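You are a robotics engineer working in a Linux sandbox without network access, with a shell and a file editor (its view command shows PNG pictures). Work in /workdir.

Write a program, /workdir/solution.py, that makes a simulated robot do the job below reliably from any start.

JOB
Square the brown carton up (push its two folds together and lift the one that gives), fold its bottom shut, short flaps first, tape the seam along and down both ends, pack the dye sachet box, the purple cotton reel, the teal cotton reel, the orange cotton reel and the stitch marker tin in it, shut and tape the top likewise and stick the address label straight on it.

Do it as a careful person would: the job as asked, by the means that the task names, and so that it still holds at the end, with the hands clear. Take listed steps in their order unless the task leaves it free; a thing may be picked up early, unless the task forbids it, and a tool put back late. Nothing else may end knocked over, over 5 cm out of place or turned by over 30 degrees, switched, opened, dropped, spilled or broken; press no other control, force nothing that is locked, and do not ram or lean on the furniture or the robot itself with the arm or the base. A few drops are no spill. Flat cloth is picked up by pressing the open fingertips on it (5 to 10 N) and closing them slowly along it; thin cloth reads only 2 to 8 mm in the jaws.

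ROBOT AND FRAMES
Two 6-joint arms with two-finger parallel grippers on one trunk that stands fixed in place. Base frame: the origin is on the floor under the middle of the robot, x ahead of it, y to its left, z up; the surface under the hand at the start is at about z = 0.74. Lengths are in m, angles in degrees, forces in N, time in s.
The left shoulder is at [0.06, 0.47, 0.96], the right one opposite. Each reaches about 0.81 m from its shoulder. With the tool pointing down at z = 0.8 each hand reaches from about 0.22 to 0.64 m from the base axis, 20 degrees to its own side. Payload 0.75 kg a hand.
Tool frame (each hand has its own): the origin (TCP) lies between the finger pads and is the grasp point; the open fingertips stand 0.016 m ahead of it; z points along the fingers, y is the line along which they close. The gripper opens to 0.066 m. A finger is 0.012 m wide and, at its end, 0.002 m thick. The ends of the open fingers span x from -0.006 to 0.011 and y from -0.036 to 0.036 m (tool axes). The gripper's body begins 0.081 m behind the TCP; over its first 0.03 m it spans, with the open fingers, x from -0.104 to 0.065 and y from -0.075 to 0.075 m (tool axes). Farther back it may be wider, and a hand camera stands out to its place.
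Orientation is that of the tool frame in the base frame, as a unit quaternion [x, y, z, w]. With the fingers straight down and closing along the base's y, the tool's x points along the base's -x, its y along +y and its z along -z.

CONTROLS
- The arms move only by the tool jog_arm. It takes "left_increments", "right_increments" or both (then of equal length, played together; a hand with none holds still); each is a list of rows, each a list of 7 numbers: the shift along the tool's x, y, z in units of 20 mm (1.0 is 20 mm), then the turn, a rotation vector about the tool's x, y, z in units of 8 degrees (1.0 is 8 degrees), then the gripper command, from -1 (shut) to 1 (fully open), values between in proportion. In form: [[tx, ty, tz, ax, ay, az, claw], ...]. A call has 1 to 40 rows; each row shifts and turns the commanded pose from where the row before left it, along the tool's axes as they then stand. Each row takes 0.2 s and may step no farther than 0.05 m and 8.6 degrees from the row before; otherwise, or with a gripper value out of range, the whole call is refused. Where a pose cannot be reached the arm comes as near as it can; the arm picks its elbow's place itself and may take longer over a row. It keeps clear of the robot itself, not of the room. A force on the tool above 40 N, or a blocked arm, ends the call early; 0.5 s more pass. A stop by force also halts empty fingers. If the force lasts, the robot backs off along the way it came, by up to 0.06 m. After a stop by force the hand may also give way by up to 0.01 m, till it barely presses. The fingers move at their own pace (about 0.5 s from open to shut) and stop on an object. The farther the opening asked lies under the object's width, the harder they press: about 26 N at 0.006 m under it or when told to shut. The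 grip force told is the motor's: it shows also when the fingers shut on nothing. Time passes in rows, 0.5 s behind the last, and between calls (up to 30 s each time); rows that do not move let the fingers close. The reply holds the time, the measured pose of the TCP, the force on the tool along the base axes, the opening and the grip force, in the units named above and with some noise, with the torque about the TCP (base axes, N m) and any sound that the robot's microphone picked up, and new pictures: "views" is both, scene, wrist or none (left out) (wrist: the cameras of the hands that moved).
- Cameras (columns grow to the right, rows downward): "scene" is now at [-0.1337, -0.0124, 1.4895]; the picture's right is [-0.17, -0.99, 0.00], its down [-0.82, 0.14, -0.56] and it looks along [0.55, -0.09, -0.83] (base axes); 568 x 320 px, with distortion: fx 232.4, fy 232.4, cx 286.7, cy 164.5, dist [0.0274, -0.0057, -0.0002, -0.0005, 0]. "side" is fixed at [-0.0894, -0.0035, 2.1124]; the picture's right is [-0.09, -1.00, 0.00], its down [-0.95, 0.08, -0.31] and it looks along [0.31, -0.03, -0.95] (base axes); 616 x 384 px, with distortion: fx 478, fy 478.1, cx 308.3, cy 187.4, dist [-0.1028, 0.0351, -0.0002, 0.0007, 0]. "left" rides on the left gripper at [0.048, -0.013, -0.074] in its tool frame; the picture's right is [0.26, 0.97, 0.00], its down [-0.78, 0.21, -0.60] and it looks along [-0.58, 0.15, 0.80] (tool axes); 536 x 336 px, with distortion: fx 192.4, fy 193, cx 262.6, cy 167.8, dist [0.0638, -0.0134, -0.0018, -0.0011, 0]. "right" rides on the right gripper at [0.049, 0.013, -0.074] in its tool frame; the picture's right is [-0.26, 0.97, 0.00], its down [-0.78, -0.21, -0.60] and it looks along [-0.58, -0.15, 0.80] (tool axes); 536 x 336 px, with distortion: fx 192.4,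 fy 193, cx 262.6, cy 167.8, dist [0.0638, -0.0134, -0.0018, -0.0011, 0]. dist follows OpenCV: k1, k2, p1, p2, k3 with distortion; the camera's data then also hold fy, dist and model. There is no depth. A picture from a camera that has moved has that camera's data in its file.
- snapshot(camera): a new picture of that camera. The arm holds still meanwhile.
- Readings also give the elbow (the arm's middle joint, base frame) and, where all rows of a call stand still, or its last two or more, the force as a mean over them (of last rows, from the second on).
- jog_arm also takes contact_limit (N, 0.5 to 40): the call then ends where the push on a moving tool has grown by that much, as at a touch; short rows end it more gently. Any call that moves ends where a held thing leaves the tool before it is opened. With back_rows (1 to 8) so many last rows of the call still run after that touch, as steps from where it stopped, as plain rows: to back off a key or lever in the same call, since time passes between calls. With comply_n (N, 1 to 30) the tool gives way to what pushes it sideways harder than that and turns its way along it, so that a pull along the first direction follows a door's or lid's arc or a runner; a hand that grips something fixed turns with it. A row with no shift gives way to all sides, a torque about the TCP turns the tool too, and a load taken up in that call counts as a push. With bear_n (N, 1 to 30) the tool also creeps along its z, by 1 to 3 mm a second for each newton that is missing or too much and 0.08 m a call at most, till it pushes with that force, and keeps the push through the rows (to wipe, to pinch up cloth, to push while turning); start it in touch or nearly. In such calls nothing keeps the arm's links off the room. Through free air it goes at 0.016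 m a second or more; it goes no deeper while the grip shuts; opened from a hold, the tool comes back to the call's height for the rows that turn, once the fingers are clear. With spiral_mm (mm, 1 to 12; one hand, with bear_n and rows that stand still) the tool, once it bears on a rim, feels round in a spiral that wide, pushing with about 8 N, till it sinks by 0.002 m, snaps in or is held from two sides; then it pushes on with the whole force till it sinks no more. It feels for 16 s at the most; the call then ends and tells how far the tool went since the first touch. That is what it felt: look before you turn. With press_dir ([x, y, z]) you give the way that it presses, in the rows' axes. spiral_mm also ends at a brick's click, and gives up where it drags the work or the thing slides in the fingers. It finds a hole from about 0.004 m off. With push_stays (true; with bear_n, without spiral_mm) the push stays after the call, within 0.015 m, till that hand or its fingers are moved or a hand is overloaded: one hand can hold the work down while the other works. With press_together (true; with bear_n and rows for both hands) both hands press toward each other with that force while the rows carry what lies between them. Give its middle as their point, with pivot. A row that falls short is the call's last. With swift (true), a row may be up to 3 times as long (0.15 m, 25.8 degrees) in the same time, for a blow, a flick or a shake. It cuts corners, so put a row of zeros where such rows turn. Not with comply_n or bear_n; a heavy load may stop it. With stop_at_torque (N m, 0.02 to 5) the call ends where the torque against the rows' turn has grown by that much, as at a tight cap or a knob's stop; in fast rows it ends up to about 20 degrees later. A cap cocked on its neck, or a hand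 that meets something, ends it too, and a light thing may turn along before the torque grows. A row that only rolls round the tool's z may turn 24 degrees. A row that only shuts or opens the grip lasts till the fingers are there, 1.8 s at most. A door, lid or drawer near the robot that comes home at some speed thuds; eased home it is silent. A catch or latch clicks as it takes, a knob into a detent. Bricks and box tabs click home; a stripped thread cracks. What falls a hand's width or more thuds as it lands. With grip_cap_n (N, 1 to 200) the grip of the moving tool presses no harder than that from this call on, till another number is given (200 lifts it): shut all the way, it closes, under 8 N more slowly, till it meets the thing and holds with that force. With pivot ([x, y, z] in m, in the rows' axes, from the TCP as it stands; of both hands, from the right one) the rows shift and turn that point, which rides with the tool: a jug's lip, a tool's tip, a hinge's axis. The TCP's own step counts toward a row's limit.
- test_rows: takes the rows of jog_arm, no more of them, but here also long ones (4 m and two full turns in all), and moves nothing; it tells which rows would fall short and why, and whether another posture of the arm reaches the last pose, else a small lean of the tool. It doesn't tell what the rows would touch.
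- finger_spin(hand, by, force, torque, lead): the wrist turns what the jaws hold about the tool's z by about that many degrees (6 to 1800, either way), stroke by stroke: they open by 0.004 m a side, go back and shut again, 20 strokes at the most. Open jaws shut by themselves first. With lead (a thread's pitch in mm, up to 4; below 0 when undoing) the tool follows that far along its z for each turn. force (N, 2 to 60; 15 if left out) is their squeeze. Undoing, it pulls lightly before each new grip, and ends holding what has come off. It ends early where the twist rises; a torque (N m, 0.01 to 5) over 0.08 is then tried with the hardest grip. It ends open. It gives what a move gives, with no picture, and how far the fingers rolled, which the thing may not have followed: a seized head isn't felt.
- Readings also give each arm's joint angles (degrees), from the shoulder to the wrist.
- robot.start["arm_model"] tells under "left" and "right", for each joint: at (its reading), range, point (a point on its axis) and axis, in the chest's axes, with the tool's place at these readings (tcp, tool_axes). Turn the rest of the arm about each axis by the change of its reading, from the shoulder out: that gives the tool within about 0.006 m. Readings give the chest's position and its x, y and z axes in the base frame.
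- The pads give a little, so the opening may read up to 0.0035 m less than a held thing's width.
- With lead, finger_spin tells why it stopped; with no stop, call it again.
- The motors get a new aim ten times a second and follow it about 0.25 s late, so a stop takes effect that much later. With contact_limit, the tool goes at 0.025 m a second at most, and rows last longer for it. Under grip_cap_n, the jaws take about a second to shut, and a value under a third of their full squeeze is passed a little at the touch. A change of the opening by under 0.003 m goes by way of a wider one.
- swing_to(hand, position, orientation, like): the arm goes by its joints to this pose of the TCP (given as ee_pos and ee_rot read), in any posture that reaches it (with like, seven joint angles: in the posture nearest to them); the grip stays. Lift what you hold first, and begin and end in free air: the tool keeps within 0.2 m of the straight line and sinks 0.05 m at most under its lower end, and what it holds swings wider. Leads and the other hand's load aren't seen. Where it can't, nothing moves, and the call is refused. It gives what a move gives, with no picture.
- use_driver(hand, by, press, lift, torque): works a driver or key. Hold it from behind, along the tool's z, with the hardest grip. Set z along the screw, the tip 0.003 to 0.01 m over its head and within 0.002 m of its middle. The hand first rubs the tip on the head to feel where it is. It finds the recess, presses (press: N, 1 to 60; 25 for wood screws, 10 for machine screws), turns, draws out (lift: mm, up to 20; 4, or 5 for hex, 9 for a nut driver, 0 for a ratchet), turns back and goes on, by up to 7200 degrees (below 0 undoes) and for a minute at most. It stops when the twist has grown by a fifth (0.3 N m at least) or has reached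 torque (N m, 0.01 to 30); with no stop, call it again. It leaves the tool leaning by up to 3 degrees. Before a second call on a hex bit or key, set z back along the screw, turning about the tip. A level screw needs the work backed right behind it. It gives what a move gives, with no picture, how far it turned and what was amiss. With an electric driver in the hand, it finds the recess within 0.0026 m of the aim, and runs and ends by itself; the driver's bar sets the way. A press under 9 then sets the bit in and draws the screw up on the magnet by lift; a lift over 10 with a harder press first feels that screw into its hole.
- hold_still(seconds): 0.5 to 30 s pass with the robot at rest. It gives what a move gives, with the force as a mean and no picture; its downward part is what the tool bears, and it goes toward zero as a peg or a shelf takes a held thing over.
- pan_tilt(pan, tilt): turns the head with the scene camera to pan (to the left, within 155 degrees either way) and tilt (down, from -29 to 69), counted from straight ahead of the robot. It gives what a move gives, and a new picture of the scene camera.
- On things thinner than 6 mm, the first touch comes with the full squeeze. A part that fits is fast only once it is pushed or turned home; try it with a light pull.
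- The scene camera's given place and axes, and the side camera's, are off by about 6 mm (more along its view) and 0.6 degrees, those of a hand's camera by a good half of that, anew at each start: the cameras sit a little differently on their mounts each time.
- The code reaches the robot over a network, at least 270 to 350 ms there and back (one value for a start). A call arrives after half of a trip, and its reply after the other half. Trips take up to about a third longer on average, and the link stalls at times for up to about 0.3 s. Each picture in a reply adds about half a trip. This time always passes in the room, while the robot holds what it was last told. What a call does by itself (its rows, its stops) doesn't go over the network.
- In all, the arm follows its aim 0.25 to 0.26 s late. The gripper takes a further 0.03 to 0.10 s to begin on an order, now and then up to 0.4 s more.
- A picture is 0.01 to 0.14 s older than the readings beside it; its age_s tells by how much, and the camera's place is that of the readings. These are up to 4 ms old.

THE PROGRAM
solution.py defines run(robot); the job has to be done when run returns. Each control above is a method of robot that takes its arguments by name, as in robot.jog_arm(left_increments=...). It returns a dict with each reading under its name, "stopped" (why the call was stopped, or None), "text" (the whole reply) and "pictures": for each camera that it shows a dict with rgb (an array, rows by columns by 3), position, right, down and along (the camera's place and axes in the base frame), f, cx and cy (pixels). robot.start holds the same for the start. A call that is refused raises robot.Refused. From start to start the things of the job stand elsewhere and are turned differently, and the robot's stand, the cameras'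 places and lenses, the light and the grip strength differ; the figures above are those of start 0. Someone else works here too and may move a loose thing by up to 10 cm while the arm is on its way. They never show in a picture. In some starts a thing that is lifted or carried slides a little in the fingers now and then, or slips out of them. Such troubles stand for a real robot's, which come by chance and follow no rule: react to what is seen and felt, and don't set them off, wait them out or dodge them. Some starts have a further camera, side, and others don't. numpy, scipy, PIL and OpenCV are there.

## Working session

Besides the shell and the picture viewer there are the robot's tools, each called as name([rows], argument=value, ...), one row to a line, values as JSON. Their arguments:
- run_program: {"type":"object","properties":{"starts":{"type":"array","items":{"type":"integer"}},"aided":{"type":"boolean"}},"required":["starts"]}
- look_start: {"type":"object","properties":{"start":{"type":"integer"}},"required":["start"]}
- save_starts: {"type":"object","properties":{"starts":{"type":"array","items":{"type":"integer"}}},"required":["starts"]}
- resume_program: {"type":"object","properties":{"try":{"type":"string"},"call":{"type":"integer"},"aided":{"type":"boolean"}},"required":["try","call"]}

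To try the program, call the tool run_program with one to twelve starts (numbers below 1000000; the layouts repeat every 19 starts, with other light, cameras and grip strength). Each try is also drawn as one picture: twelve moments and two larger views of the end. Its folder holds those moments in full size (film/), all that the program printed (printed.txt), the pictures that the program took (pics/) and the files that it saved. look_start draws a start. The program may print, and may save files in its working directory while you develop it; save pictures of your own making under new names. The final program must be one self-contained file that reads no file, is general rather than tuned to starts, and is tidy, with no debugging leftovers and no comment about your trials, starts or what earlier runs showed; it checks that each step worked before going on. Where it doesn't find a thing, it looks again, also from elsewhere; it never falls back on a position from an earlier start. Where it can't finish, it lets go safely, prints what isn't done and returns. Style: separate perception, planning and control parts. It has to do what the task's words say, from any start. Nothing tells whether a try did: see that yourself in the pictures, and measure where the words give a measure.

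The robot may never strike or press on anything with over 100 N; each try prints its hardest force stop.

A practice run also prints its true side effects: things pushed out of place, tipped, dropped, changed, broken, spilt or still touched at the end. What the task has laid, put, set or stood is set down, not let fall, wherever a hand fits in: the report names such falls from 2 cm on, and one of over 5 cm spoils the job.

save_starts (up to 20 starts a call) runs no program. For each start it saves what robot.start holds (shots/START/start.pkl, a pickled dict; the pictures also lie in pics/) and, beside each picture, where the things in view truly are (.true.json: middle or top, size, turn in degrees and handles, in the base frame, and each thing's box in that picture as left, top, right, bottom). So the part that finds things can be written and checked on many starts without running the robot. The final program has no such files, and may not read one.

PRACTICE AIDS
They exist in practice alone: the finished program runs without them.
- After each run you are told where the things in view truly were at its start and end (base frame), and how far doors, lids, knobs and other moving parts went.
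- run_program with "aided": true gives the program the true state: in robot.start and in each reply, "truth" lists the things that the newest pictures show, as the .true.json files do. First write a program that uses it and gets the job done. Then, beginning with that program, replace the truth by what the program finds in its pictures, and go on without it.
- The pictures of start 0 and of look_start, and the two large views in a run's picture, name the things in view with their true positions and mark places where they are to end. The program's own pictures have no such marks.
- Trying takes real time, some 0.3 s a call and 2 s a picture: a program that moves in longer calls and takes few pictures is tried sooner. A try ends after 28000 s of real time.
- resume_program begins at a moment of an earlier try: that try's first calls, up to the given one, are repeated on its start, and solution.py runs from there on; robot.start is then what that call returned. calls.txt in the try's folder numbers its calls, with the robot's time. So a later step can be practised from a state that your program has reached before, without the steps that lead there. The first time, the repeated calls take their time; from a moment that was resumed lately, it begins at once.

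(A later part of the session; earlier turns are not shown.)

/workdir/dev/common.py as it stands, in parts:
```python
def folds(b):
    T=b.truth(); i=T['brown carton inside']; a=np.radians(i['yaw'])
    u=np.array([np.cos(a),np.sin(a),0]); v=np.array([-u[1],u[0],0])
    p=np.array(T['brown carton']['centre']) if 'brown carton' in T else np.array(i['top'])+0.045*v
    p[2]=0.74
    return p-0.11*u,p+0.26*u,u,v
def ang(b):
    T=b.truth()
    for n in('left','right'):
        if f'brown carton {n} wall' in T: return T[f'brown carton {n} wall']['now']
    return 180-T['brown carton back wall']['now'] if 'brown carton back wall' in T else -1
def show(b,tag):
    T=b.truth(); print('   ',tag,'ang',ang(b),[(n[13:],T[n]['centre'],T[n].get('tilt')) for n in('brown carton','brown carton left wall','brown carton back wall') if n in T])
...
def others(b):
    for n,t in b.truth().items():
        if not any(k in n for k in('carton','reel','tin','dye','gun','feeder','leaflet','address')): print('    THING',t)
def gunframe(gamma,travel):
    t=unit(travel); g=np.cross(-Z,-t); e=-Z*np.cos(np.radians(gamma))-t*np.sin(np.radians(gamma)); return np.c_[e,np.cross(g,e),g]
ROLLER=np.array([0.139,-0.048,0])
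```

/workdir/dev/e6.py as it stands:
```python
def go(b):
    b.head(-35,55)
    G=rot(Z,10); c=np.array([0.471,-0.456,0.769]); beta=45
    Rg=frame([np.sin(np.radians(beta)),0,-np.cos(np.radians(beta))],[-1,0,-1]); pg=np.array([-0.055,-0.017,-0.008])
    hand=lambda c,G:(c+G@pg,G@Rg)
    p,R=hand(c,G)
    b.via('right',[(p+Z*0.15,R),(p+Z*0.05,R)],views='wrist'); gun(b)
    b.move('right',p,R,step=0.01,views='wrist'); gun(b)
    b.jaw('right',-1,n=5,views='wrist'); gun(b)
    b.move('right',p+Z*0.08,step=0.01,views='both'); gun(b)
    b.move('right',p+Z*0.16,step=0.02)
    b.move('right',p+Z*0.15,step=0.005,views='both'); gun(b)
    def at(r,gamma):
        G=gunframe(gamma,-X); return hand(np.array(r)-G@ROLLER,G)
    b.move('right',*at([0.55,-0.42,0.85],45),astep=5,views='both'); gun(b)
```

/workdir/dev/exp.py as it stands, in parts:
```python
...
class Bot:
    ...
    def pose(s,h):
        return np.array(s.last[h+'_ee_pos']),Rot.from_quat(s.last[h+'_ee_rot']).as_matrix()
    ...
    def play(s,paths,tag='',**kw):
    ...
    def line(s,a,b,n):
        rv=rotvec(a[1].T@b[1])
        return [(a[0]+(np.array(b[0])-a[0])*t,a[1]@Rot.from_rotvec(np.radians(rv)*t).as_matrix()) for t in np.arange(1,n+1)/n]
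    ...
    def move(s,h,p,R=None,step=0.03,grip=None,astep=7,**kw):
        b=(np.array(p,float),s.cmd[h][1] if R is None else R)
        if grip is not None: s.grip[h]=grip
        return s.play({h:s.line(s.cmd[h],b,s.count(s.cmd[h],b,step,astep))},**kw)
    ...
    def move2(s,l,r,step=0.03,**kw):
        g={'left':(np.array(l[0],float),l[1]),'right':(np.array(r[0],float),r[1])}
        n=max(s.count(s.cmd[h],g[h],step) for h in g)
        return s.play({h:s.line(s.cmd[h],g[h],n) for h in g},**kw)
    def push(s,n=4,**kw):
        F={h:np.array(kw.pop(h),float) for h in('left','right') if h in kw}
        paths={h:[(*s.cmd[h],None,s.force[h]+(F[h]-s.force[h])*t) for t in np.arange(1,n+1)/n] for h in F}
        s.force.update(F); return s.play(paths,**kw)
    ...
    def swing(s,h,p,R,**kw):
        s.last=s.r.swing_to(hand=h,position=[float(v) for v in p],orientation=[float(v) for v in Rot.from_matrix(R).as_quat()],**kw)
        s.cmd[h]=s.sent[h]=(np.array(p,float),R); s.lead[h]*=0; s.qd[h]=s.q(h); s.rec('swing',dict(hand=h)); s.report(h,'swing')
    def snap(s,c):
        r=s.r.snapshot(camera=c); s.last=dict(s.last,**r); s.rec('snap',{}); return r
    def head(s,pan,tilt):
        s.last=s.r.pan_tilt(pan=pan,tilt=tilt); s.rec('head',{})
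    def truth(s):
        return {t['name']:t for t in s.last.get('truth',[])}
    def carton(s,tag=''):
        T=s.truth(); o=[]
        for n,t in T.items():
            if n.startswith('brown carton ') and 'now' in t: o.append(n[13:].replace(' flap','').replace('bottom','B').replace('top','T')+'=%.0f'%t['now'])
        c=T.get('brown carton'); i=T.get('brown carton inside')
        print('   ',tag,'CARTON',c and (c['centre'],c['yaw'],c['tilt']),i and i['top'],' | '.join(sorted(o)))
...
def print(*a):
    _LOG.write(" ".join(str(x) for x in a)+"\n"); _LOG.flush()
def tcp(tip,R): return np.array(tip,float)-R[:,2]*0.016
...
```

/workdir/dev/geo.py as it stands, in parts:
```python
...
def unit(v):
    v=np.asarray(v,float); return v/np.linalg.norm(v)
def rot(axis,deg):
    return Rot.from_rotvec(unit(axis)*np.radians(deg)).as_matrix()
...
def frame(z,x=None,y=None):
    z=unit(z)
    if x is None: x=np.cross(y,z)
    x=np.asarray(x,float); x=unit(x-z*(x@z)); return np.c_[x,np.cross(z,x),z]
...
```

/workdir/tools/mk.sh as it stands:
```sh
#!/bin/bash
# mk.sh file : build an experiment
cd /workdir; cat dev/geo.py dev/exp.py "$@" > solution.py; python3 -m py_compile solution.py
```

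View /workdir/view/a.png

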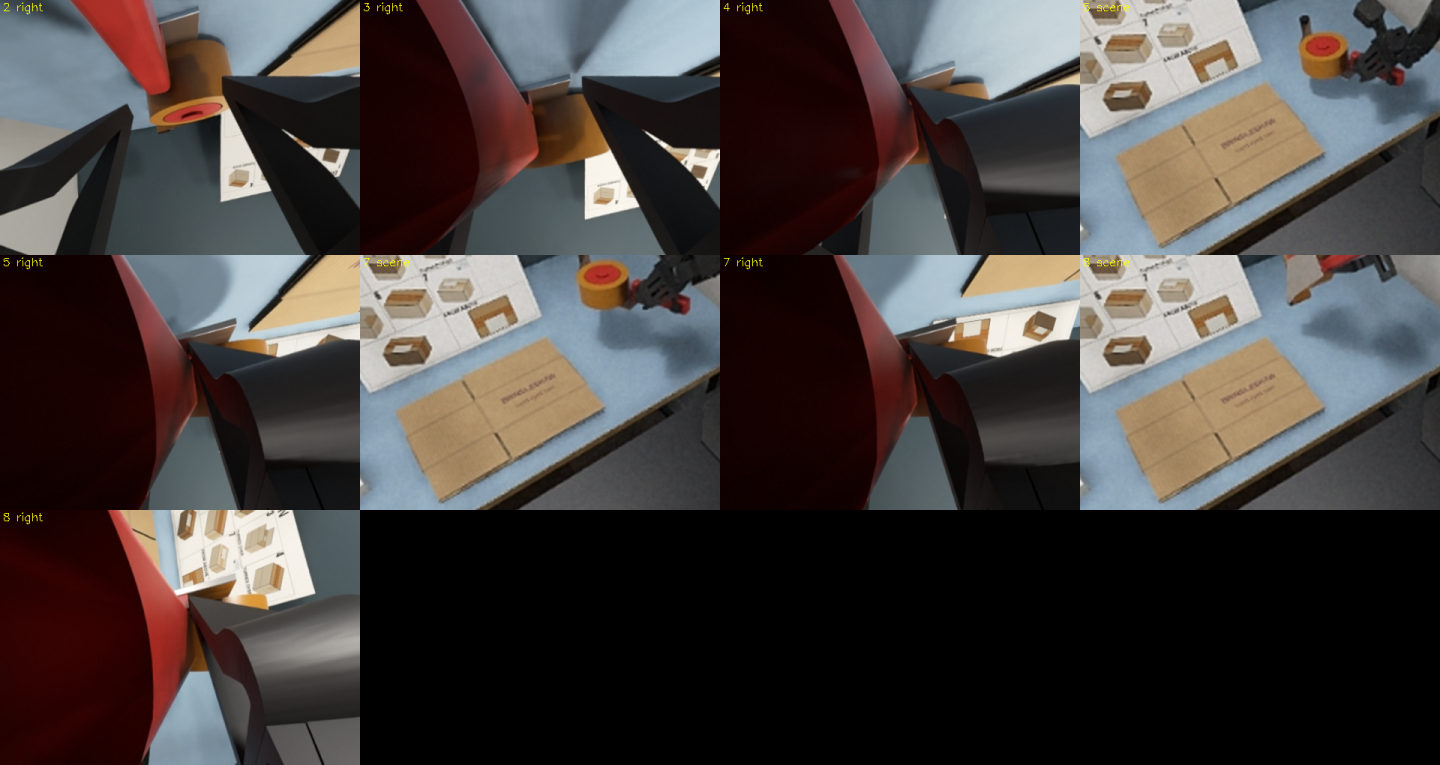

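```bash
cd /workdir && cat >> dev/common.py <<'E'
def truegun(b):
    from scipy.optimize import least_squares
    g=b.truth().get('red tape gun')
    if not g: return None
    d=np.array(g['handles'][0])-g['centre']
    def res(x,G0):
        G=Rot.from_rotvec(x).as_matrix()@G0
        return np.r_[(G@[-0.0934,-0.017,0]-d)*1000,np.degrees(np.arccos(np.clip(G[2,2],-1,1)))-g['tilt'],((np.degrees(np.arctan2(G[1,0],G[0,0]))-g['yaw']+180)%360-180)*np.hypot(G[0,0],G[1,0])*0.5]
    G0=b.pose('right')[1]@b.Rg.T
    x=least_squares(res,np.zeros(3),args=(G0,)).x
    return np.array(g['centre']),Rot.from_rotvec(x).as_matrix()@G0
E
cat > dev/e7.py <<'E'
def go(b):
    beta=45; b.Rg=frame([np.sin(np.radians(beta)),0,-np.cos(np.radians(beta))],[-1,0,-1])
    b.head(-35,45); b.snap('right')
    c,G=truegun(b); p,R=b.pose('right'); Rg=G.T@R; pg=G.T@(p-c)
    def at(r,gamma):
        G=gunframe(gamma,-X); return np.array(r)-G@ROLLER+G@pg,G@Rg
    def st(tag):
        t=truegun(b)
        if t: print('    ',tag,'roller',t[0]+t[1]@ROLLER,'gamma %.1f'%np.degrees(np.arctan2(t[1][0,0],-t[1][2,0])),'g',t[1][:,2])
        others(b)
    st('start')
    b.swing('left',[0.48,-0.1,0.9],frame([0,-1,-0.05],[0,0,1]))
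    y=-0.42
    b.move('right',*at([0.55,y,0.79],35),views='both'); st('hover')
    b.move('right',*at([0.55,y,0.745],35),step=0.006,views='both'); st('down')
    b.move('right',*at([0.50,y,0.745],35),step=0.006,views='both'); st('drag')
    b.move('right',*at([0.44,y,0.745],35),step=0.006,views='both'); st('drag'); b.snap('left')
    b.move('right',*at([0.44,y,0.80],35),step=0.006,views='both'); st('up'); b.snap('left')
    b.move('right',*at([0.40,y,0.80],35),step=0.006,views='both'); st('pull'); b.snap('left')
E
tools/mk.sh dev/common.py dev/e7.py; cat runs/014_start15/calls.txt
```

```text
1 1.6 s pan_tilt
2 6.8 s jog_arm
3 9.0 s jog_arm
4 11.2 s jog_arm
5 13.8 s jog_arm
6 16.0 s jog_arm
7 17.4 s jog_arm
8 22.8 s jog_arm
```

resume_program(try="014_start15", call=8, aided=true)

```text
start 15: the program ran to its end; ended at 46 s after 12 calls; force stops 0; side effects: yarn gun is still touched; picture: runs/015_start15/film.png
truly, at the start (base frame, m): brown carton middle [0.442, -0.045, 0.742], turned -90.0 degrees; dye sachet box middle [0.449, 0.183, 0.755], turned 10.0 degrees; brown carton inside top [0.397, -0.045, 0.818], turned -90.0 degrees; purple cotton reel middle [0.362, 0.306, 0.761], turned -159.0 degrees; teal cotton reel middle [0.337, 0.23, 0.761], turned -80.0 degrees; orange cotton reel middle [0.479, 0.308, 0.761], turned -128.0 degrees; stitch marker tin middle [0.38, 0.399, 0.753], turned 77.0 degrees; address label middle [0.562, 0.23, 0.815], turned -90.0 degrees; brown carton left bottom flap middle [0.357, -0.01, 0.748], turned to 0.0 degrees (shut 90.0, open 0.0); brown carton front bottom flap middle [0.353, -0.045, 0.742], turned to 0.0 degrees (shut 90.0, open 0.0); brown carton left wall middle [0.442, -0.01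, 0.748], turned to 2.0 degrees (shut 90.0, open 0.0); brown carton back bottom flap middle [0.353, -0.195, 0.751], turned to 0.0 degrees (shut 90.0, open 0.0); brown carton left top flap middle [0.527, -0.01, 0.748], turned to 0.0 degrees (shut 90.0, open 0.0); brown carton back wall middle [0.442, -0.195, 0.751], turned to 178.0 degrees (shut 90.0, open 0.0); brown carton front top flap middle [0.531, -0.045, 0.742], turned to 0.0 degrees (shut 90.0, open 0.0); brown carton back top flap middle [0.531, -0.195, 0.751], turned to 0.0 degrees (shut 90.0, open 0.0)
truly, at the end (base frame, m): dye sachet box middle [0.449, 0.183, 0.755], turned 10.0 degrees; brown carton inside top [0.397, -0.045, 0.818], turned -90.0 degrees; purple cotton reel middle [0.362, 0.306, 0.761], turned -159.0 degrees; teal cotton reel middle [0.337, 0.23, 0.761], turned -80.0 degrees; orange cotton reel middle [0.479, 0.308, 0.761], turned -128.0 degrees; stitch marker tin middle [0.38, 0.399, 0.753], turned 77.0 degrees; address label middle [0.562, 0.23, 0.815], turned -90.0 degrees; red tape gun middle [0.356, -0.42, 0.938], turned 0.0 degrees; brown carton front top flap middle [0.531, -0.045, 0.742], turned to 0.0 degrees (shut 90.0, open 0.0); brown carton left wall middle [0.442, -0.01, 0.748], turned to 2.0 degrees (shut 90.0, open 0.0); brown carton left top flap middle [0.527, -0.01, 0.748], turned to 0.0 degrees (shut 90.0, open 0.0); brown carton back wall middle [0.442, -0.195, 0.751], turned to 178.0 degrees (shut 90.0, open 0.0); brown carton back top flap middle [0.531, -0.195, 0.751], turned to 0.0 degrees (shut 90.0, open 0.0); brown carton front bottom flap middle [0.353, -0.045, 0.742], turned to 0.0 degrees (shut 90.0, open 0.0); brown carton left bottom flap middle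 [0.357, -0.01, 0.748], turned to 0.0 degrees (shut 90.0, open 0.0); brown carton back bottom flap middle [0.353, -0.195, 0.751], turned to 0.0 degrees (shut 90.0, open 0.0)
truly, parts that move: brown carton left bottom flap turns from 90 (shut) to 0 (open) degrees: 0 at the start, 0 to 0 on the way, 0 at the end; brown carton front bottom flap turns from 90 (shut) to 0 (open) degrees: 0 at the start, 0 to 0 on the way, 0 at the end; brown carton left wall turns from 90 (shut) to 0 (open) degrees: 2 at the start, 2 to 2 on the way, 2 at the end; brown carton back bottom flap turns from 90 (shut) to 0 (open) degrees: 0 at the start, 0 to 0 on the way, 0 at the end; brown carton left top flap turns from 90 (shut) to 0 (open) degrees: 0 at the start, 0 to 0 on the way, 0 at the end; brown carton back wall turns from 90 (shut) to 0 (open) degrees: 178 at the start, 178 to 178 on the way, 178 at the end; brown carton front top flap turns from 90 (shut) to 0 (open) degrees: 0 at the start, 0 to 0 on the way, 0 at the end; brown carton back top flap turns from 90 (shut) to 0 (open) degrees: 0 at the start, 0 to 0 on the way, 0 at the end
```

```bash
cd /workdir && python3 tools/last.py - 1 100 left,scene | cut -c1-200 | head -40
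```

```text
/workdir/runs/015_start15
     start roller [ 0.544  -0.3857  0.8511] gamma 47.9 g [ 0.0822 -0.9911 -0.1045]
3 swing t=28.4 l at [ 0.4777 -0.0974  0.888 ] e [ -2.3   2.6 -12. ] r [ 1.1  0.2 -0.4] F [-10.5, 9.0, 4.9] o 0.0659 g 0.1
4  t=29.8 r at [ 0.4718 -0.4197  0.9591] e [-1.5  1.2 -3.4] r [ 0.7  0.4 -0.3] F [-8.0, 1.8, -3.5] o 0.0227 g 25.8
     hover roller [ 0.5466 -0.4206  0.7861] gamma 34.3 g [-0.015  -0.9999  0.0001]
5  t=32.6 r at [ 0.4761 -0.4181  0.924 ] e [2.8 2.8 6.5] r [ 0.2 -1.6  0.8] F [1.4, -1.2, 7.4] o 0.0227 g 26.4
     down roller [ 0.5579 -0.4153  0.756 ] gamma 36.8 g [ 0.0146 -0.9999 -0.0001]
6  t=35.6 r at [ 0.4266 -0.4186  0.9225] e [3.3 2.3 5. ] r [ 0.1 -2.2  0.5] F [7.7, -1.2, -0.5] o 0.0227 g 25.6
     drag roller [ 0.5099 -0.4163  0.7553] gamma 37.2 g [ 0.0144 -0.9999 -0.0001]
7  t=38.7 r at [ 0.3652 -0.4192  0.9222] e [1.9 1.7 4.7] r [ 0.2 -2.3  1.4] F [6.5, -1.0, -1.8] o 0.0227 g 25.4
     drag roller [ 0.4499 -0.4156  0.7556] gamma 37.7 g [ 0.0283 -0.9996 -0.0002]
9  t=42.4 r at [ 0.3609 -0.4196  0.9701] e [-2.4  1.3 -2.4] r [ 0.7  0.5 -0. ] F [2.8, 0.3, -11.6] o 0.0227 g 25.7
     up roller [ 0.4356 -0.421   0.7971] gamma 34.3 g [-0. -1. -0.]
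11  t=45.4 r at [ 0.3209 -0.4189  0.9694] e [-2.4  2.  -3.1] r [ 0.7  0.3 -0.2] F [8.3, -1.5, -4.9] o 0.0227 g 26.0
     pull roller [ 0.3966 -0.42    0.7974] gamma 34.7 g [-0. -1. -0.]
```

View /workdir/view/a.png

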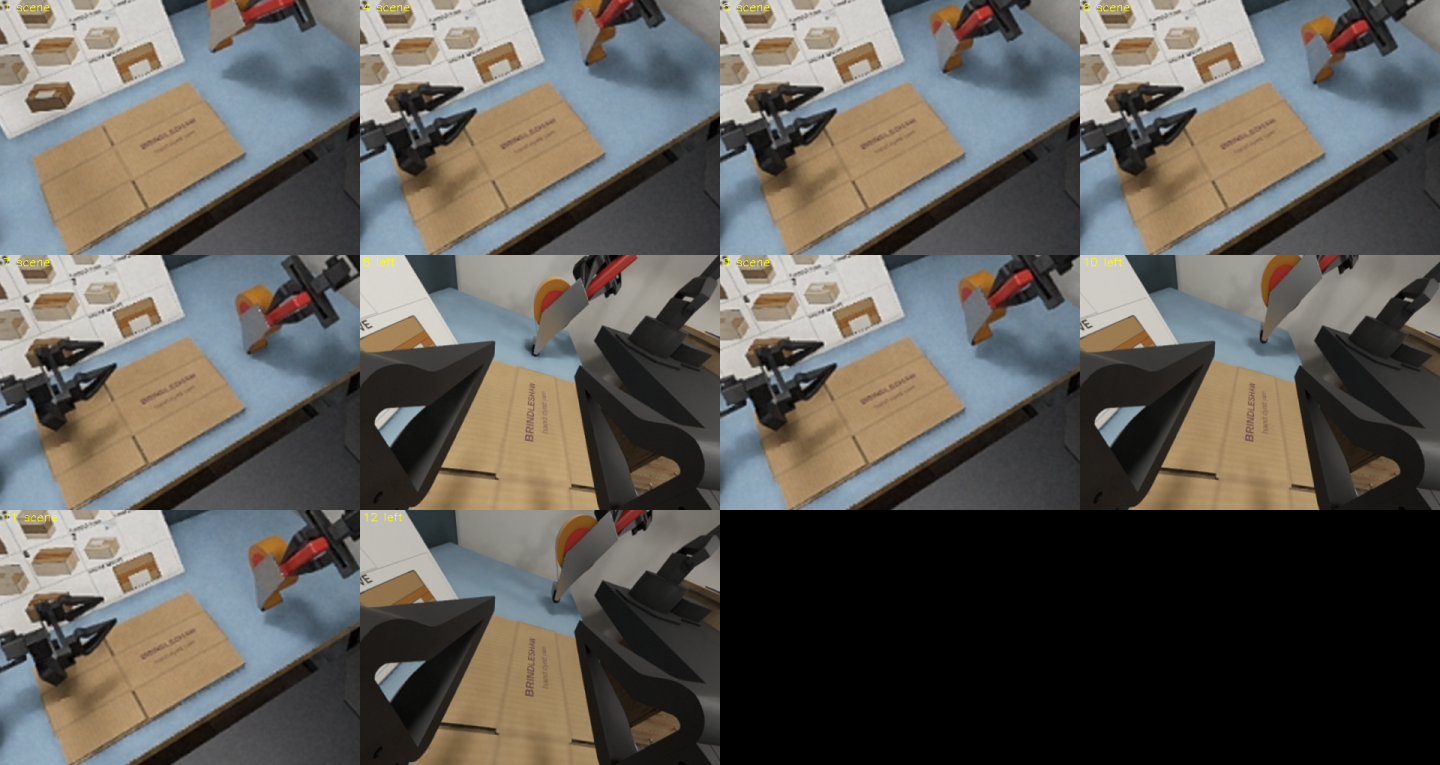

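```bash
cd /workdir && python3 - <<'E'
s=open('dev/e7.py').read()
s=s[:s.index("    b.swing(")]+'''    RL=frame([0,-1,-1],[0,1,-1])
    b.move('left',tcp([0.44,0.0,0.80],RL),RL)
    b.move('left',tcp([0.44,0.0,0.742],RL),RL,step=0.01)
    y=-0.23
    b.move('right',*at([0.48,y,0.80],35),views='both'); st('hover')
    b.move('right',*at([0.48,y,0.745],35),step=0.006,views='both'); st('down')
    b.move('right',*at([0.43,y,0.745],35),step=0.006,views='both'); st('drag')
    b.move('right',*at([0.39,y,0.745],35),step=0.006,views='both'); st('drag'); b.snap('left')
    b.move('right',*at([0.39,y,0.81],35),step=0.006,views='both'); st('up'); b.snap('left')
    b.move('right',*at([0.36,y,0.81],35),step=0.006,views='both'); st('pull'); b.snap('left'); b.carton()
'''
open('dev/e7.py','w').write(s)
E
tools/mk.sh dev/common.py dev/e7.py
```

```text
(no output)
```

resume_program(try="014_start15", call=8, aided=true)

```text
start 15: the program ran to its end; ended at 50 s after 13 calls; force stops 0; side effects: yarn carton left is still touched; yarn gun is still touched; picture: runs/016_start15/film.png
truly, at the start (base frame, m): brown carton middle [0.442, -0.045, 0.742], turned -90.0 degrees; dye sachet box middle [0.449, 0.183, 0.755], turned 10.0 degrees; brown carton inside top [0.397, -0.045, 0.818], turned -90.0 degrees; purple cotton reel middle [0.362, 0.306, 0.761], turned -159.0 degrees; teal cotton reel middle [0.337, 0.23, 0.761], turned -80.0 degrees; orange cotton reel middle [0.479, 0.308, 0.761], turned -128.0 degrees; stitch marker tin middle [0.38, 0.399, 0.753], turned 77.0 degrees; address label middle [0.562, 0.23, 0.815], turned -90.0 degrees; brown carton left bottom flap middle [0.357, -0.01, 0.748], turned to 0.0 degrees (shut 90.0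, open 0.0); brown carton front bottom flap middle [0.353, -0.045, 0.742], turned to 0.0 degrees (shut 90.0, open 0.0); brown carton left wall middle [0.442, -0.01, 0.748], turned to 2.0 degrees (shut 90.0, open 0.0); brown carton back bottom flap middle [0.353, -0.195, 0.751], turned to 0.0 degrees (shut 90.0, open 0.0); brown carton left top flap middle [0.527, -0.01, 0.748], turned to 0.0 degrees (shut 90.0, open 0.0); brown carton back wall middle [0.442, -0.195, 0.751], turned to 178.0 degrees (shut 90.0, open 0.0); brown carton front top flap middle [0.531, -0.045, 0.742], turned to 0.0 degrees (shut 90.0, open 0.0); brown carton back top flap middle [0.531, -0.195, 0.751], turned to 0.0 degrees (shut 90.0, open 0.0)
truly, at the end (base frame, m): brown carton middle [0.447, -0.051, 0.742], turned -90.0 degrees; dye sachet box middle [0.449, 0.183, 0.755], turned 10.0 degrees; brown carton inside top [0.402, -0.051, 0.818], turned -90.0 degrees; purple cotton reel middle [0.362, 0.306, 0.761], turned -159.0 degrees; teal cotton reel middle [0.337, 0.23, 0.761], turned -80.0 degrees; orange cotton reel middle [0.479, 0.308, 0.761], turned -128.0 degrees; stitch marker tin middle [0.38, 0.399, 0.753], turned 77.0 degrees; address label middle [0.562, 0.23, 0.815], turned -90.0 degrees; brown carton left wall middle [0.447, -0.016, 0.748], turned to 2.0 degrees (shut 90.0, open 0.0); red tape gun middle [0.318, -0.238, 0.947], turned -2.0 degrees; brown carton left bottom flap middle [0.362, -0.015, 0.748], turned to 0.0 degrees (shut 90.0, open 0.0); brown carton left top flap middle [0.532, -0.017, 0.748], turned to 0.0 degrees (shut 90.0, open 0.0); brown carton front bottom flap middle [0.358, -0.05, 0.742], turned to 0.1 degrees (shut 90.0, open 0.0); brown carton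 front top flap middle [0.536, -0.052, 0.742], turned to 0.1 degrees (shut 90.0, open 0.0); brown carton back wall middle [0.446, -0.201, 0.751], turned to 178.0 degrees (shut 90.0, open 0.0); brown carton back bottom flap middle [0.357, -0.2, 0.751], turned to 0.0 degrees (shut 90.0, open 0.0)
truly, parts that move: brown carton left bottom flap turns from 90 (shut) to 0 (open) degrees: 0 at the start, 0 to 0 on the way, 0 at the end; brown carton front bottom flap turns from 90 (shut) to 0 (open) degrees: 0 at the start, 0 to 0.1 on the way, 0.1 at the end; brown carton left wall turns from 90 (shut) to 0 (open) degrees: 2 at the start, 2 to 2 on the way, 2 at the end; brown carton back bottom flap turns from 90 (shut) to 0 (open) degrees: 0 at the start, 0 to 0 on the way, 0 at the end; brown carton left top flap turns from 90 (shut) to 0 (open) degrees: 0 at the start, 0 to 0 on the way, 0 at the end; brown carton back wall turns from 90 (shut) to 0 (open) degrees: 178 at the start, 178 to 178 on the way, 178 at the end; brown carton front top flap turns from 90 (shut) to 0 (open) degrees: 0 at the start, 0 to 0.1 on the way, 0.1 at the end; brown carton back top flap turns from 90 (shut) to 0 (open) degrees: 0 at the start, 0 to 0 on the way, 0 at the end
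```

```bash
cd /workdir && python3 tools/last.py - 5 100 left,scene | cut -c1-200 | head -40
```

```text
/workdir/runs/016_start15
5  t=33.6 r at [ 0.3988 -0.2288  0.9687] e [-4.5  2.1 -3.8] r [-0.   0.3  0.2] F [-7.3, -3.3, -3.8] o 0.0227 g 26.6
     hover roller [ 0.4767 -0.2333  0.798 ] gamma 35.5 g [ 0.0023 -0.9998  0.0173]
6  t=36.9 r at [ 0.4052 -0.227   0.9286] e [ 1.9  3.9 11.1] r [-0.2 -3.4  2.1] F [1.8, -0.2, 10.2] o 0.023 g 25.9
     down roller [ 0.4983 -0.2251  0.7687] gamma 41.1 g [ 0.0408 -0.999   0.0176]
7  t=39.9 r at [ 0.3579 -0.2311  0.9276] e [ 4.6 -0.2 10.1] r [-0.7 -3.6  1.7] F [6.6, 2.2, 4.3] o 0.023 g 25.4
     drag roller [ 0.4502 -0.2292  0.7673] gamma 40.7 g [ 0.041  -0.999   0.0176]
8  t=42.5 r at [ 0.3187 -0.2311  0.9265] e [ 5.4 -0.2  9. ] r [-0.6 -3.8  1.7] F [5.8, 2.2, 4.1] o 0.023 g 25.9
     drag roller [ 0.4142 -0.2291  0.7681] gamma 41.5 g [ 0.0403 -0.999   0.0176]
10  t=46.3 r at [ 0.3102 -0.2316  0.9765] e [-3.1 -0.7 -6. ] r [-0.1  0.4  0.4] F [0.6, 3.4, -11.4] o 0.0227 g 26.7
     up roller [ 0.3887 -0.2373  0.806 ] gamma 35.5 g [ 0.0023 -0.9998  0.0173]
12  t=49.1 r at [ 0.2807 -0.233   0.9771] e [-2.6 -2.1 -5.4] r [-0.3  0.3 -0.1] F [6.1, 5.4, -3.7] o 0.0227 g 25.8
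     pull roller [ 0.3597 -0.2427  0.8061] gamma 35.5 g [ 0.0047 -0.9994  0.0346]
     CARTON ([0.447, -0.051, 0.742], -90.0, 0) [0.402, -0.051, 0.818] back B=0 | back wall=178 | front B=0 | front T=0 | left B=0 | left T=0 | left wall=2
```

View /workdir/view/a.png

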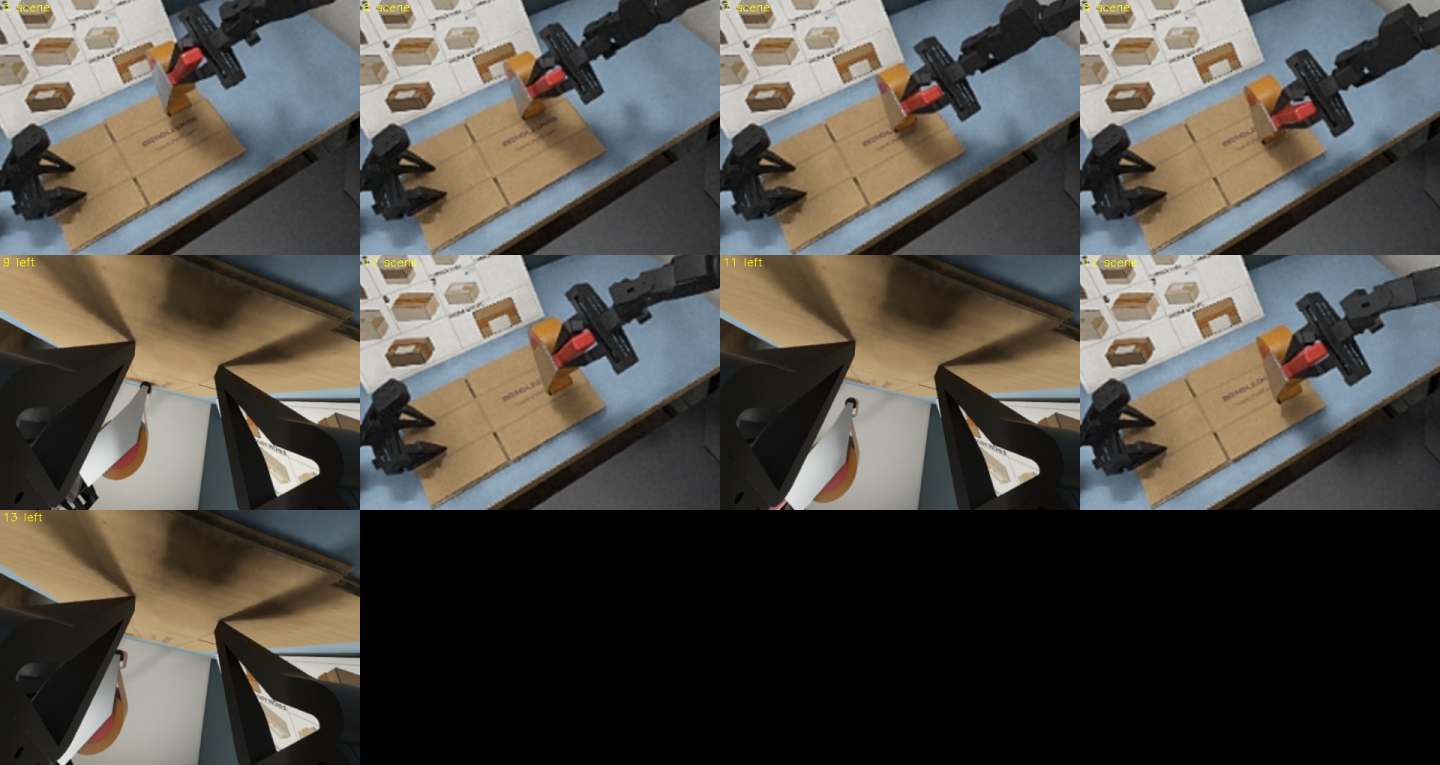

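```bash
cd /workdir && python3 - <<'E'
s=open('dev/e7.py').read()
s=s[:s.index("    RL=frame")]+'''    RL=frame([0,-1,-1],[0,1,-1])
    b.move('left',tcp([0.44,0.055,0.80],RL),RL)
    b.move('left',tcp([0.44,0.055,0.742],RL),RL,step=0.01)
    for y,x0,g0,g1 in ((-0.035,0.47,15,15),(-0.2,0.46,-36,0)):
        b.move('right',*at([x0,y,0.83],g0)); st('hover')
        b.move('right',*at([x0,y,0.75],g0),step=0.006,views='scene'); st('down'); b.snap('left')
        b.move('right',*at([x0-0.03,y,0.75],g1),step=0.006,astep=4); st('drag')
        b.move('right',*at([x0-0.07,y,0.75],g1),step=0.006,views='scene'); st('drag')
        b.move('right',*at([x0-0.07,y,0.83],g1),step=0.006,views='scene'); st('up'); b.snap('left')
'''
open('dev/e7.py','w').write(s)
E
tools/mk.sh dev/common.py dev/e7.py
```

```text
(no output)
```

resume_program(try="014_start15", call=8, aided=true)

```text
start 15: the program ran to its end; ended at 67 s after 18 calls; force stops 0; side effects: yarn carton left is still touched; yarn gun is still touched; picture: runs/017_start15/film.png
truly, at the start (base frame, m): brown carton middle [0.442, -0.045, 0.742], turned -90.0 degrees; dye sachet box middle [0.449, 0.183, 0.755], turned 10.0 degrees; brown carton inside top [0.397, -0.045, 0.818], turned -90.0 degrees; purple cotton reel middle [0.362, 0.306, 0.761], turned -159.0 degrees; teal cotton reel middle [0.337, 0.23, 0.761], turned -80.0 degrees; orange cotton reel middle [0.479, 0.308, 0.761], turned -128.0 degrees; stitch marker tin middle [0.38, 0.399, 0.753], turned 77.0 degrees; address label middle [0.562, 0.23, 0.815], turned -90.0 degrees; brown carton left bottom flap middle [0.357, -0.01, 0.748], turned to 0.0 degrees (shut 90.0, open 0.0); brown carton front bottom flap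 middle [0.353, -0.045, 0.742], turned to 0.0 degrees (shut 90.0, open 0.0); brown carton left wall middle [0.442, -0.01, 0.748], turned to 2.0 degrees (shut 90.0, open 0.0); brown carton back bottom flap middle [0.353, -0.195, 0.751], turned to 0.0 degrees (shut 90.0, open 0.0); brown carton left top flap middle [0.527, -0.01, 0.748], turned to 0.0 degrees (shut 90.0, open 0.0); brown carton back wall middle [0.442, -0.195, 0.751], turned to 178.0 degrees (shut 90.0, open 0.0); brown carton front top flap middle [0.531, -0.045, 0.742], turned to 0.0 degrees (shut 90.0, open 0.0); brown carton back top flap middle [0.531, -0.195, 0.751], turned to 0.0 degrees (shut 90.0, open 0.0)
truly, at the end (base frame, m): brown carton middle [0.446, -0.05, 0.742], turned -91.0 degrees; dye sachet box middle [0.449, 0.183, 0.755], turned 10.0 degrees; brown carton inside top [0.401, -0.05, 0.818], turned -91.0 degrees; purple cotton reel middle [0.362, 0.306, 0.761], turned -159.0 degrees; teal cotton reel middle [0.337, 0.23, 0.761], turned -80.0 degrees; orange cotton reel middle [0.479, 0.308, 0.761], turned -128.0 degrees; stitch marker tin middle [0.38, 0.399, 0.753], turned 77.0 degrees; address label middle [0.562, 0.23, 0.815], turned -90.0 degrees; red tape gun middle [0.383, -0.168, 0.946], turned -24.0 degrees; brown carton left wall middle [0.446, -0.015, 0.748], turned to 2.0 degrees (shut 90.0, open 0.0); brown carton left top flap middle [0.531, -0.016, 0.748], turned to 0.0 degrees (shut 90.0, open 0.0); brown carton left bottom flap middle [0.361, -0.014, 0.748], turned to 0.0 degrees (shut 90.0, open 0.0); brown carton front top flap middle [0.534, -0.051, 0.742], turned to 0.1 degrees (shut 90.0, open 0.0); brown carton front bottom flap middle [0.357, -0.049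, 0.742], turned to 0.1 degrees (shut 90.0, open 0.0); label feeder middle [0.588, 0.23, 0.777], turned -90.0 degrees; brown carton back bottom flap middle [0.355, -0.199, 0.751], turned to 0.0 degrees (shut 90.0, open 0.0)
truly, parts that move: brown carton left bottom flap turns from 90 (shut) to 0 (open) degrees: 0 at the start, 0 to 0 on the way, 0 at the end; brown carton front bottom flap turns from 90 (shut) to 0 (open) degrees: 0 at the start, 0 to 0.1 on the way, 0.1 at the end; brown carton left wall turns from 90 (shut) to 0 (open) degrees: 2 at the start, 2 to 2 on the way, 2 at the end; brown carton back bottom flap turns from 90 (shut) to 0 (open) degrees: 0 at the start, 0 to 0 on the way, 0 at the end; brown carton left top flap turns from 90 (shut) to 0 (open) degrees: 0 at the start, 0 to 0 on the way, 0 at the end; brown carton back wall turns from 90 (shut) to 0 (open) degrees: 178 at the start, 178 to 178 on the way, 178 at the end; brown carton front top flap turns from 90 (shut) to 0 (open) degrees: 0 at the start, 0 to 0.1 on the way, 0.1 at the end; brown carton back top flap turns from 90 (shut) to 0 (open) degrees: 0 at the start, 0 to 0 on the way, 0 at the end
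```

```bash
cd /workdir && python3 tools/last.py - 5 100 left,scene | cut -c1-200 | head -40
```

```text
/workdir/runs/017_start15
5  t=34.6 r at [ 0.4525 -0.0357  1.0097] e [-4.4  0.2 -8.7] r [-1.2  0.2  0.4] F [-9.2, -8.4, -6.7] o 0.0224 g 26.4
     hover roller [ 0.472  -0.0552  0.8205] gamma 16.0 g [-0.0013 -0.9976  0.0698]
6  t=38.2 r at [ 0.4564 -0.0301  0.9538] e [-0.5  5.8 15.4] r [ 1.3 -1.3  0.1] F [2.3, 2.8, 14.4] o 0.0224 g 26.9
     down roller [ 0.4785 -0.0422  0.7661] gamma 17.3 g [-0.0014 -0.9994  0.0351]
8  t=40.9 r at [ 0.4329 -0.0353  0.9532] e [ 6.   0.6 14.8] r [ 0.8 -3.   1. ] F [8.6, 6.5, 7.9] o 0.0224 g 25.9
     drag roller [ 0.459  -0.0497  0.7662] gamma 18.7 g [ 0.0293 -0.9982  0.0523]
9  t=43.1 r at [ 0.3946 -0.0362  0.9524] e [ 7.7 -0.3 14. ] r [ 0.6 -3.5  1.2] F [6.8, 6.3, 8.2] o 0.0227 g 25.8
     drag roller [ 0.4256 -0.0496  0.7662] gamma 20.0 g [ 0.0479 -0.9975  0.0526]
10  t=46.9 r at [ 0.3849 -0.0357  1.0027] e [ -2.    0.2 -15.7] r [-1.9  0.7  0.2] F [1.9, 2.2, -11.5] o 0.0224 g 25.9
     up roller [ 0.4038 -0.0623  0.815 ] gamma 15.9 g [-0.0017 -0.9945  0.1044]
UNREACHABLE right [7, 8, 9] [ 0.5559 -0.1679  0.9706]
12  t=50.2 r at [ 0.544  -0.1582  0.9705] e [-54.2  42.7  11.8] r [ -0.7 -13.5   0.2] F [-7.2, -3.0, -2.3] o 0.0227 g 26.0
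  TEXT right hand out of reach, approached as far as the arm can: row 8 (row 8: the arm is stretched; short by 0.017 m and 3.0 degrees)
     hover roller [ 0.4373 -0.1835  0.8037] gamma -23.2 g [ 0.0109 -0.9944  0.1051]
UNREACHABLE right [0, 1, 2, 3, 4, 5, 6, 7, 8, 9, 10, 11, 12, 13] [ 0.5982 -0.2009  0.953 ]
13  t=53.8 r at [ 0.5603 -0.1575  0.911 ] e [-37.9  43.4  32.3] r [ -0.7 -11.   -3. ] F [0.9, -1.6, 12.5] o 0.0224 g 26.0
     down roller [ 0.4585 -0.1709  0.7659] gamma -23.0 g [-0.0395 -0.9966  0.0717]
UNREACHABLE right [0, 1, 2, 3, 4, 5] [ 0.5927 -0.2009  0.8811]
15  t=60.1 r at [ 0.423  -0.1467  0.9518] e [-43.1  54.2  16.5] r [  3.1 -16.3  -0.2] F [3.5, 3.1, 22.6] o 0.0227 g 26.3
     drag roller [ 0.4381 -0.1537  0.7672] gamma 16.0 g [ 0.0116 -0.9998  0.0175]
16  t=62.3 r at [ 0.3901 -0.1474  0.9443] e [-36.   53.5   9. ] r [  2.9 -20.2   2.7] F [6.7, 5.7, 21.6] o 0.0243 g 26.3
     drag roller [ 0.4371 -0.158   0.7684] gamma 25.9 g [ 0.155  -0.9841  0.0869]
17  t=66.2 r at [ 0.3577 -0.1604  0.9816] e [-68.4  40.5 -33.7] r [ -1.  -12.8   0.4] F [1.7, 1.7, -10.6] o 0.0232 g 26.0
     up roller [ 0.3738 -0.1895  0.8008] gamma 15.5 g [ 0.0968 -0.9854  0.1398]
```

View /workdir/view/a.png

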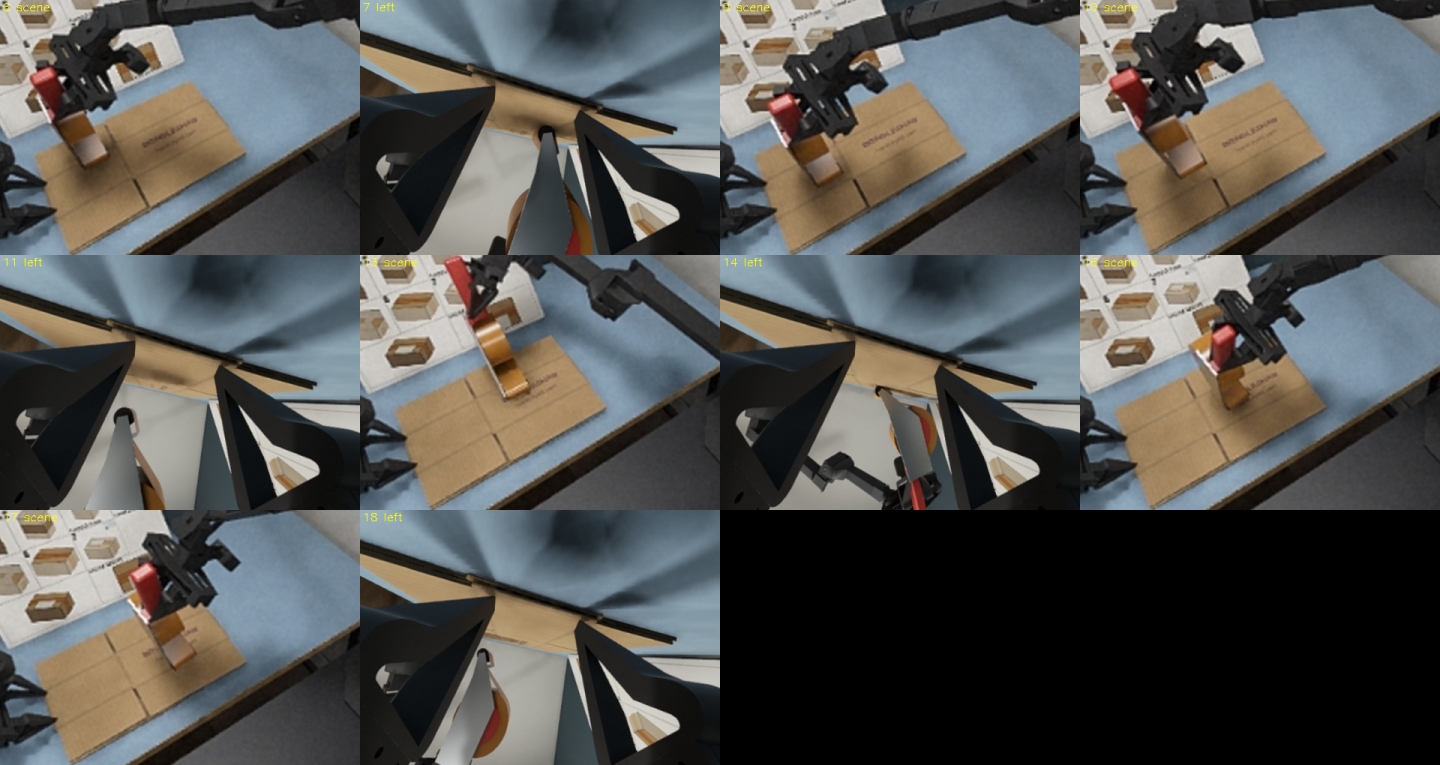

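```bash
cd /workdir
cat >> dev/common.py <<'E'
def diag(t): return np.sqrt(0.22**2+0.15**2+2*0.22*0.15*np.cos(np.radians(t)))
def corner(P,R): return np.array(P,float)-R@np.array([-0.006,0,0.016]),R
def glide(b,goals,n,**kw):
    paths={}
    for h,(p,R,F) in goals.items():
        F0=b.force[h]; F=np.array(F,float)
        paths[h]=[(*w,None,F0+(F-F0)*(i+1)/n) for i,w in enumerate(b.line(b.cmd[h],(p,R),n))]; b.force[h]=F
    return b.play(paths,**kw)
E
cat > dev/e8.py <<'E'
def go(b):
    b.head(-10,50)
    b.snap('side'); A,C,u,v=folds(b)
    HL=lambda t:rot(v,-t)@frame(-Z,-u); HR=lambda t:rot(v,t)@frame(-Z,u)
    L=lambda d,z,t=14:corner(A-u*d+Z*(z+0.0015),HL(t))
    R=lambda d,z,t=14:corner(C+u*d+Z*(z+0.0015),HR(t))
    b.move2(L(0.015,0.06),R(0.015,0.06))
    b.move2(L(0.015,0.002),R(0.015,0.002),step=0.01)
    b.move2(L(0,.002),R(0,0.0105),step=0.004)
    b.push(left=u*12-2*Z,right=-u*12,views='scene'); show(b,'push')
    arc=lambda t,tl=14:R(-0.15*(1-np.cos(np.radians(t))),0.007+0.15*np.sin(np.radians(t)),tl)
    b.move2(L(0,.002),arc(10),step=0.005,views='scene'); show(b,'lift')
    for f in (16,20,24):
        b.push(left=u*f-2*Z,right=-u*f,views='scene'); show(b,f)
        if ang(b)>9: break
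    for t,f,tl in((20,14,14),(35,9,20),(50,6,30)):
        d=unit(u*(0.22+0.15*np.cos(np.radians(t)))+Z*0.15*np.sin(np.radians(t)))
        glide(b,dict(left=(*L(0,0.002,tl),u*f-1*Z),right=(*arc(t,tl),-d*f)),6,views='scene'); show(b,t)
    def hold(M,t,roll,tilt,f,n,tag):
        Q=rot(Y,roll); d=(diag(t)/2+0.001*(tilt>60))*Y
        glide(b,dict(left=(*corner(M+d,Q@rot(X,-tilt)@frame(-Z,Y)),-Y*f),right=(*corner(M-d,Q@rot(X,tilt)@frame(-Z,-Y)),Y*f)),n,views='scene'); show(b,tag)
    M=np.array([0.42,-0.09,0.87])
    hold(M,62,0,50,4,12,'lifted')
    M=np.array([0.40,-0.05,0.93])
    hold(M,72,0,90,4,12,'level')
    hold(M,80,90,90,4,16,'rolled')
    M[2]=0.872
    hold(M,90,90,90,3,8,'low')
    hold(M,130,90,90,2,12,'over')
    M[2]=0.864
    hold(M,130,90,90,2,2,'down')
    hold(M,100,90,90,0,8,'back')
    hold(M,60,90,90,0,10,'free')
    b.snap('side'); b.carton()
E
tools/mk.sh dev/common.py dev/e8.py
```

```text
(no output)
```

run_program(starts=[15], aided=true)

```text
start 15: the program ran to its end; ended at 47 s after 20 calls; force stops 0; side effects: yarn carton back top is still touched; yarn carton right top is still touched; yarn carton does not stay where it was left; picture: runs/018_start15/film.png
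truly, at the start (base frame, m): brown carton middle [0.442, -0.045, 0.742], turned -90.0 degrees; dye sachet box middle [0.449, 0.183, 0.755], turned 10.0 degrees; brown carton inside top [0.397, -0.045, 0.818], turned -90.0 degrees; purple cotton reel middle [0.362, 0.306, 0.761], turned -159.0 degrees; teal cotton reel middle [0.337, 0.23, 0.761], turned -80.0 degrees; orange cotton reel middle [0.479, 0.308, 0.761], turned -128.0 degrees; stitch marker tin middle [0.38, 0.399, 0.753], turned 77.0 degrees; address label middle [0.562, 0.23, 0.815], turned -90.0 degrees; brown carton left bottom flap middle [0.357, -0.01, 0.748], turned to 0.0 degrees (shut 90.0, open 0.0); brown carton front bottom flap middle [0.353, -0.045, 0.742], turned to 0.0 degrees (shut 90.0, open 0.0); brown carton left wall middle [0.442, -0.01, 0.748], turned to 2.0 degrees (shut 90.0, open 0.0); brown carton back bottom flap middle [0.353, -0.195, 0.751], turned to 0.0 degrees (shut 90.0, open 0.0); brown carton left top flap middle [0.527, -0.01, 0.748], turned to 0.0 degrees (shut 90.0, open 0.0); brown carton back wall middle [0.442, -0.195, 0.751], turned to 178.0 degrees (shut 90.0, open 0.0); brown carton front top flap middle [0.531, -0.045, 0.742], turned to 0.0 degrees (shut 90.0, open 0.0); brown carton back top flap middle [0.531, -0.195, 0.751], turned to 0.0 degrees (shut 90.0, open 0.0)
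truly, at the end (base frame, m): brown carton middle [0.308, 0.005, 0.797], turned -84.0 degrees; dye sachet box middle [0.449, 0.183, 0.755], turned 10.0 degrees; brown carton inside top [0.264, -0.036, 0.862], turned -84.0 degrees; purple cotton reel middle [0.362, 0.306, 0.761], turned -159.0 degrees; teal cotton reel middle [0.337, 0.23, 0.761], turned -80.0 degrees; orange cotton reel middle [0.479, 0.308, 0.761], turned -128.0 degrees; stitch marker tin middle [0.38, 0.399, 0.753], turned 77.0 degrees; address label middle [0.562, 0.23, 0.815], turned -90.0 degrees; brown carton left top flap middle [0.384, 0.038, 0.887], turned to 19.6 degrees (shut 90.0, open 0.0); brown carton right top flap middle [0.406, -0.149, 0.788], turned to -0.8 degrees (shut 90.0, open 0.0); brown carton back top flap middle [0.403, -0.116, 0.887], turned to -1.6 degrees (shut 90.0, open 0.0); brown carton right wall middle [0.322, -0.156, 0.785], turned to 61.9 degrees (shut 90.0, open 0.0); brown carton back wall middle [0.315, -0.122, 0.882], turned to 118.1 degrees (shut 90.0, open 0.0); brown carton front top flap middle [0.396, 0.015, 0.797], turned to -7.5 degrees (shut 90.0, open 0.0); brown carton left wall middle [0.301, 0.038, 0.894], turned to 61.9 degrees (shut 90.0, open 0.0); brown carton right bottom flap middle [0.237, -0.162, 0.781], turned to 1.2 degrees (shut 90.0, open 0.0)
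truly, parts that move: brown carton left bottom flap turns from 90 (shut) to 0 (open) degrees: 0 at the start, 0 to 0 on the way, 0 at the end; brown carton front bottom flap turns from 90 (shut) to 0 (open) degrees: 0 at the start, 0 to 0.1 on the way, 0.1 at the end; brown carton left wall turns from 90 (shut) to 0 (open) degrees: 2 at the start, 2 to 94.6 on the way, 61.9 at the end; brown carton back bottom flap turns from 90 (shut) to 0 (open) degrees: 0 at the start, 0 to 0 on the way, 0 at the end; brown carton left top flap turns from 90 (shut) to 0 (open) degrees: 0 at the start, 0 to 45.7 on the way, 19.6 at the end; brown carton back wall turns from 90 (shut) to 0 (open) degrees: 178 at the start, 85.4 to 178 on the way, 118.1 at the end; brown carton front top flap turns from 90 (shut) to 0 (open) degrees: 0 at the start, -7.5 to 3.5 on the way, -7.5 at the end; brown carton back top flap turns from 90 (shut) to 0 (open) degrees: 0 at the start, -1.6 to 0 on the way, -1.6 at the end
```

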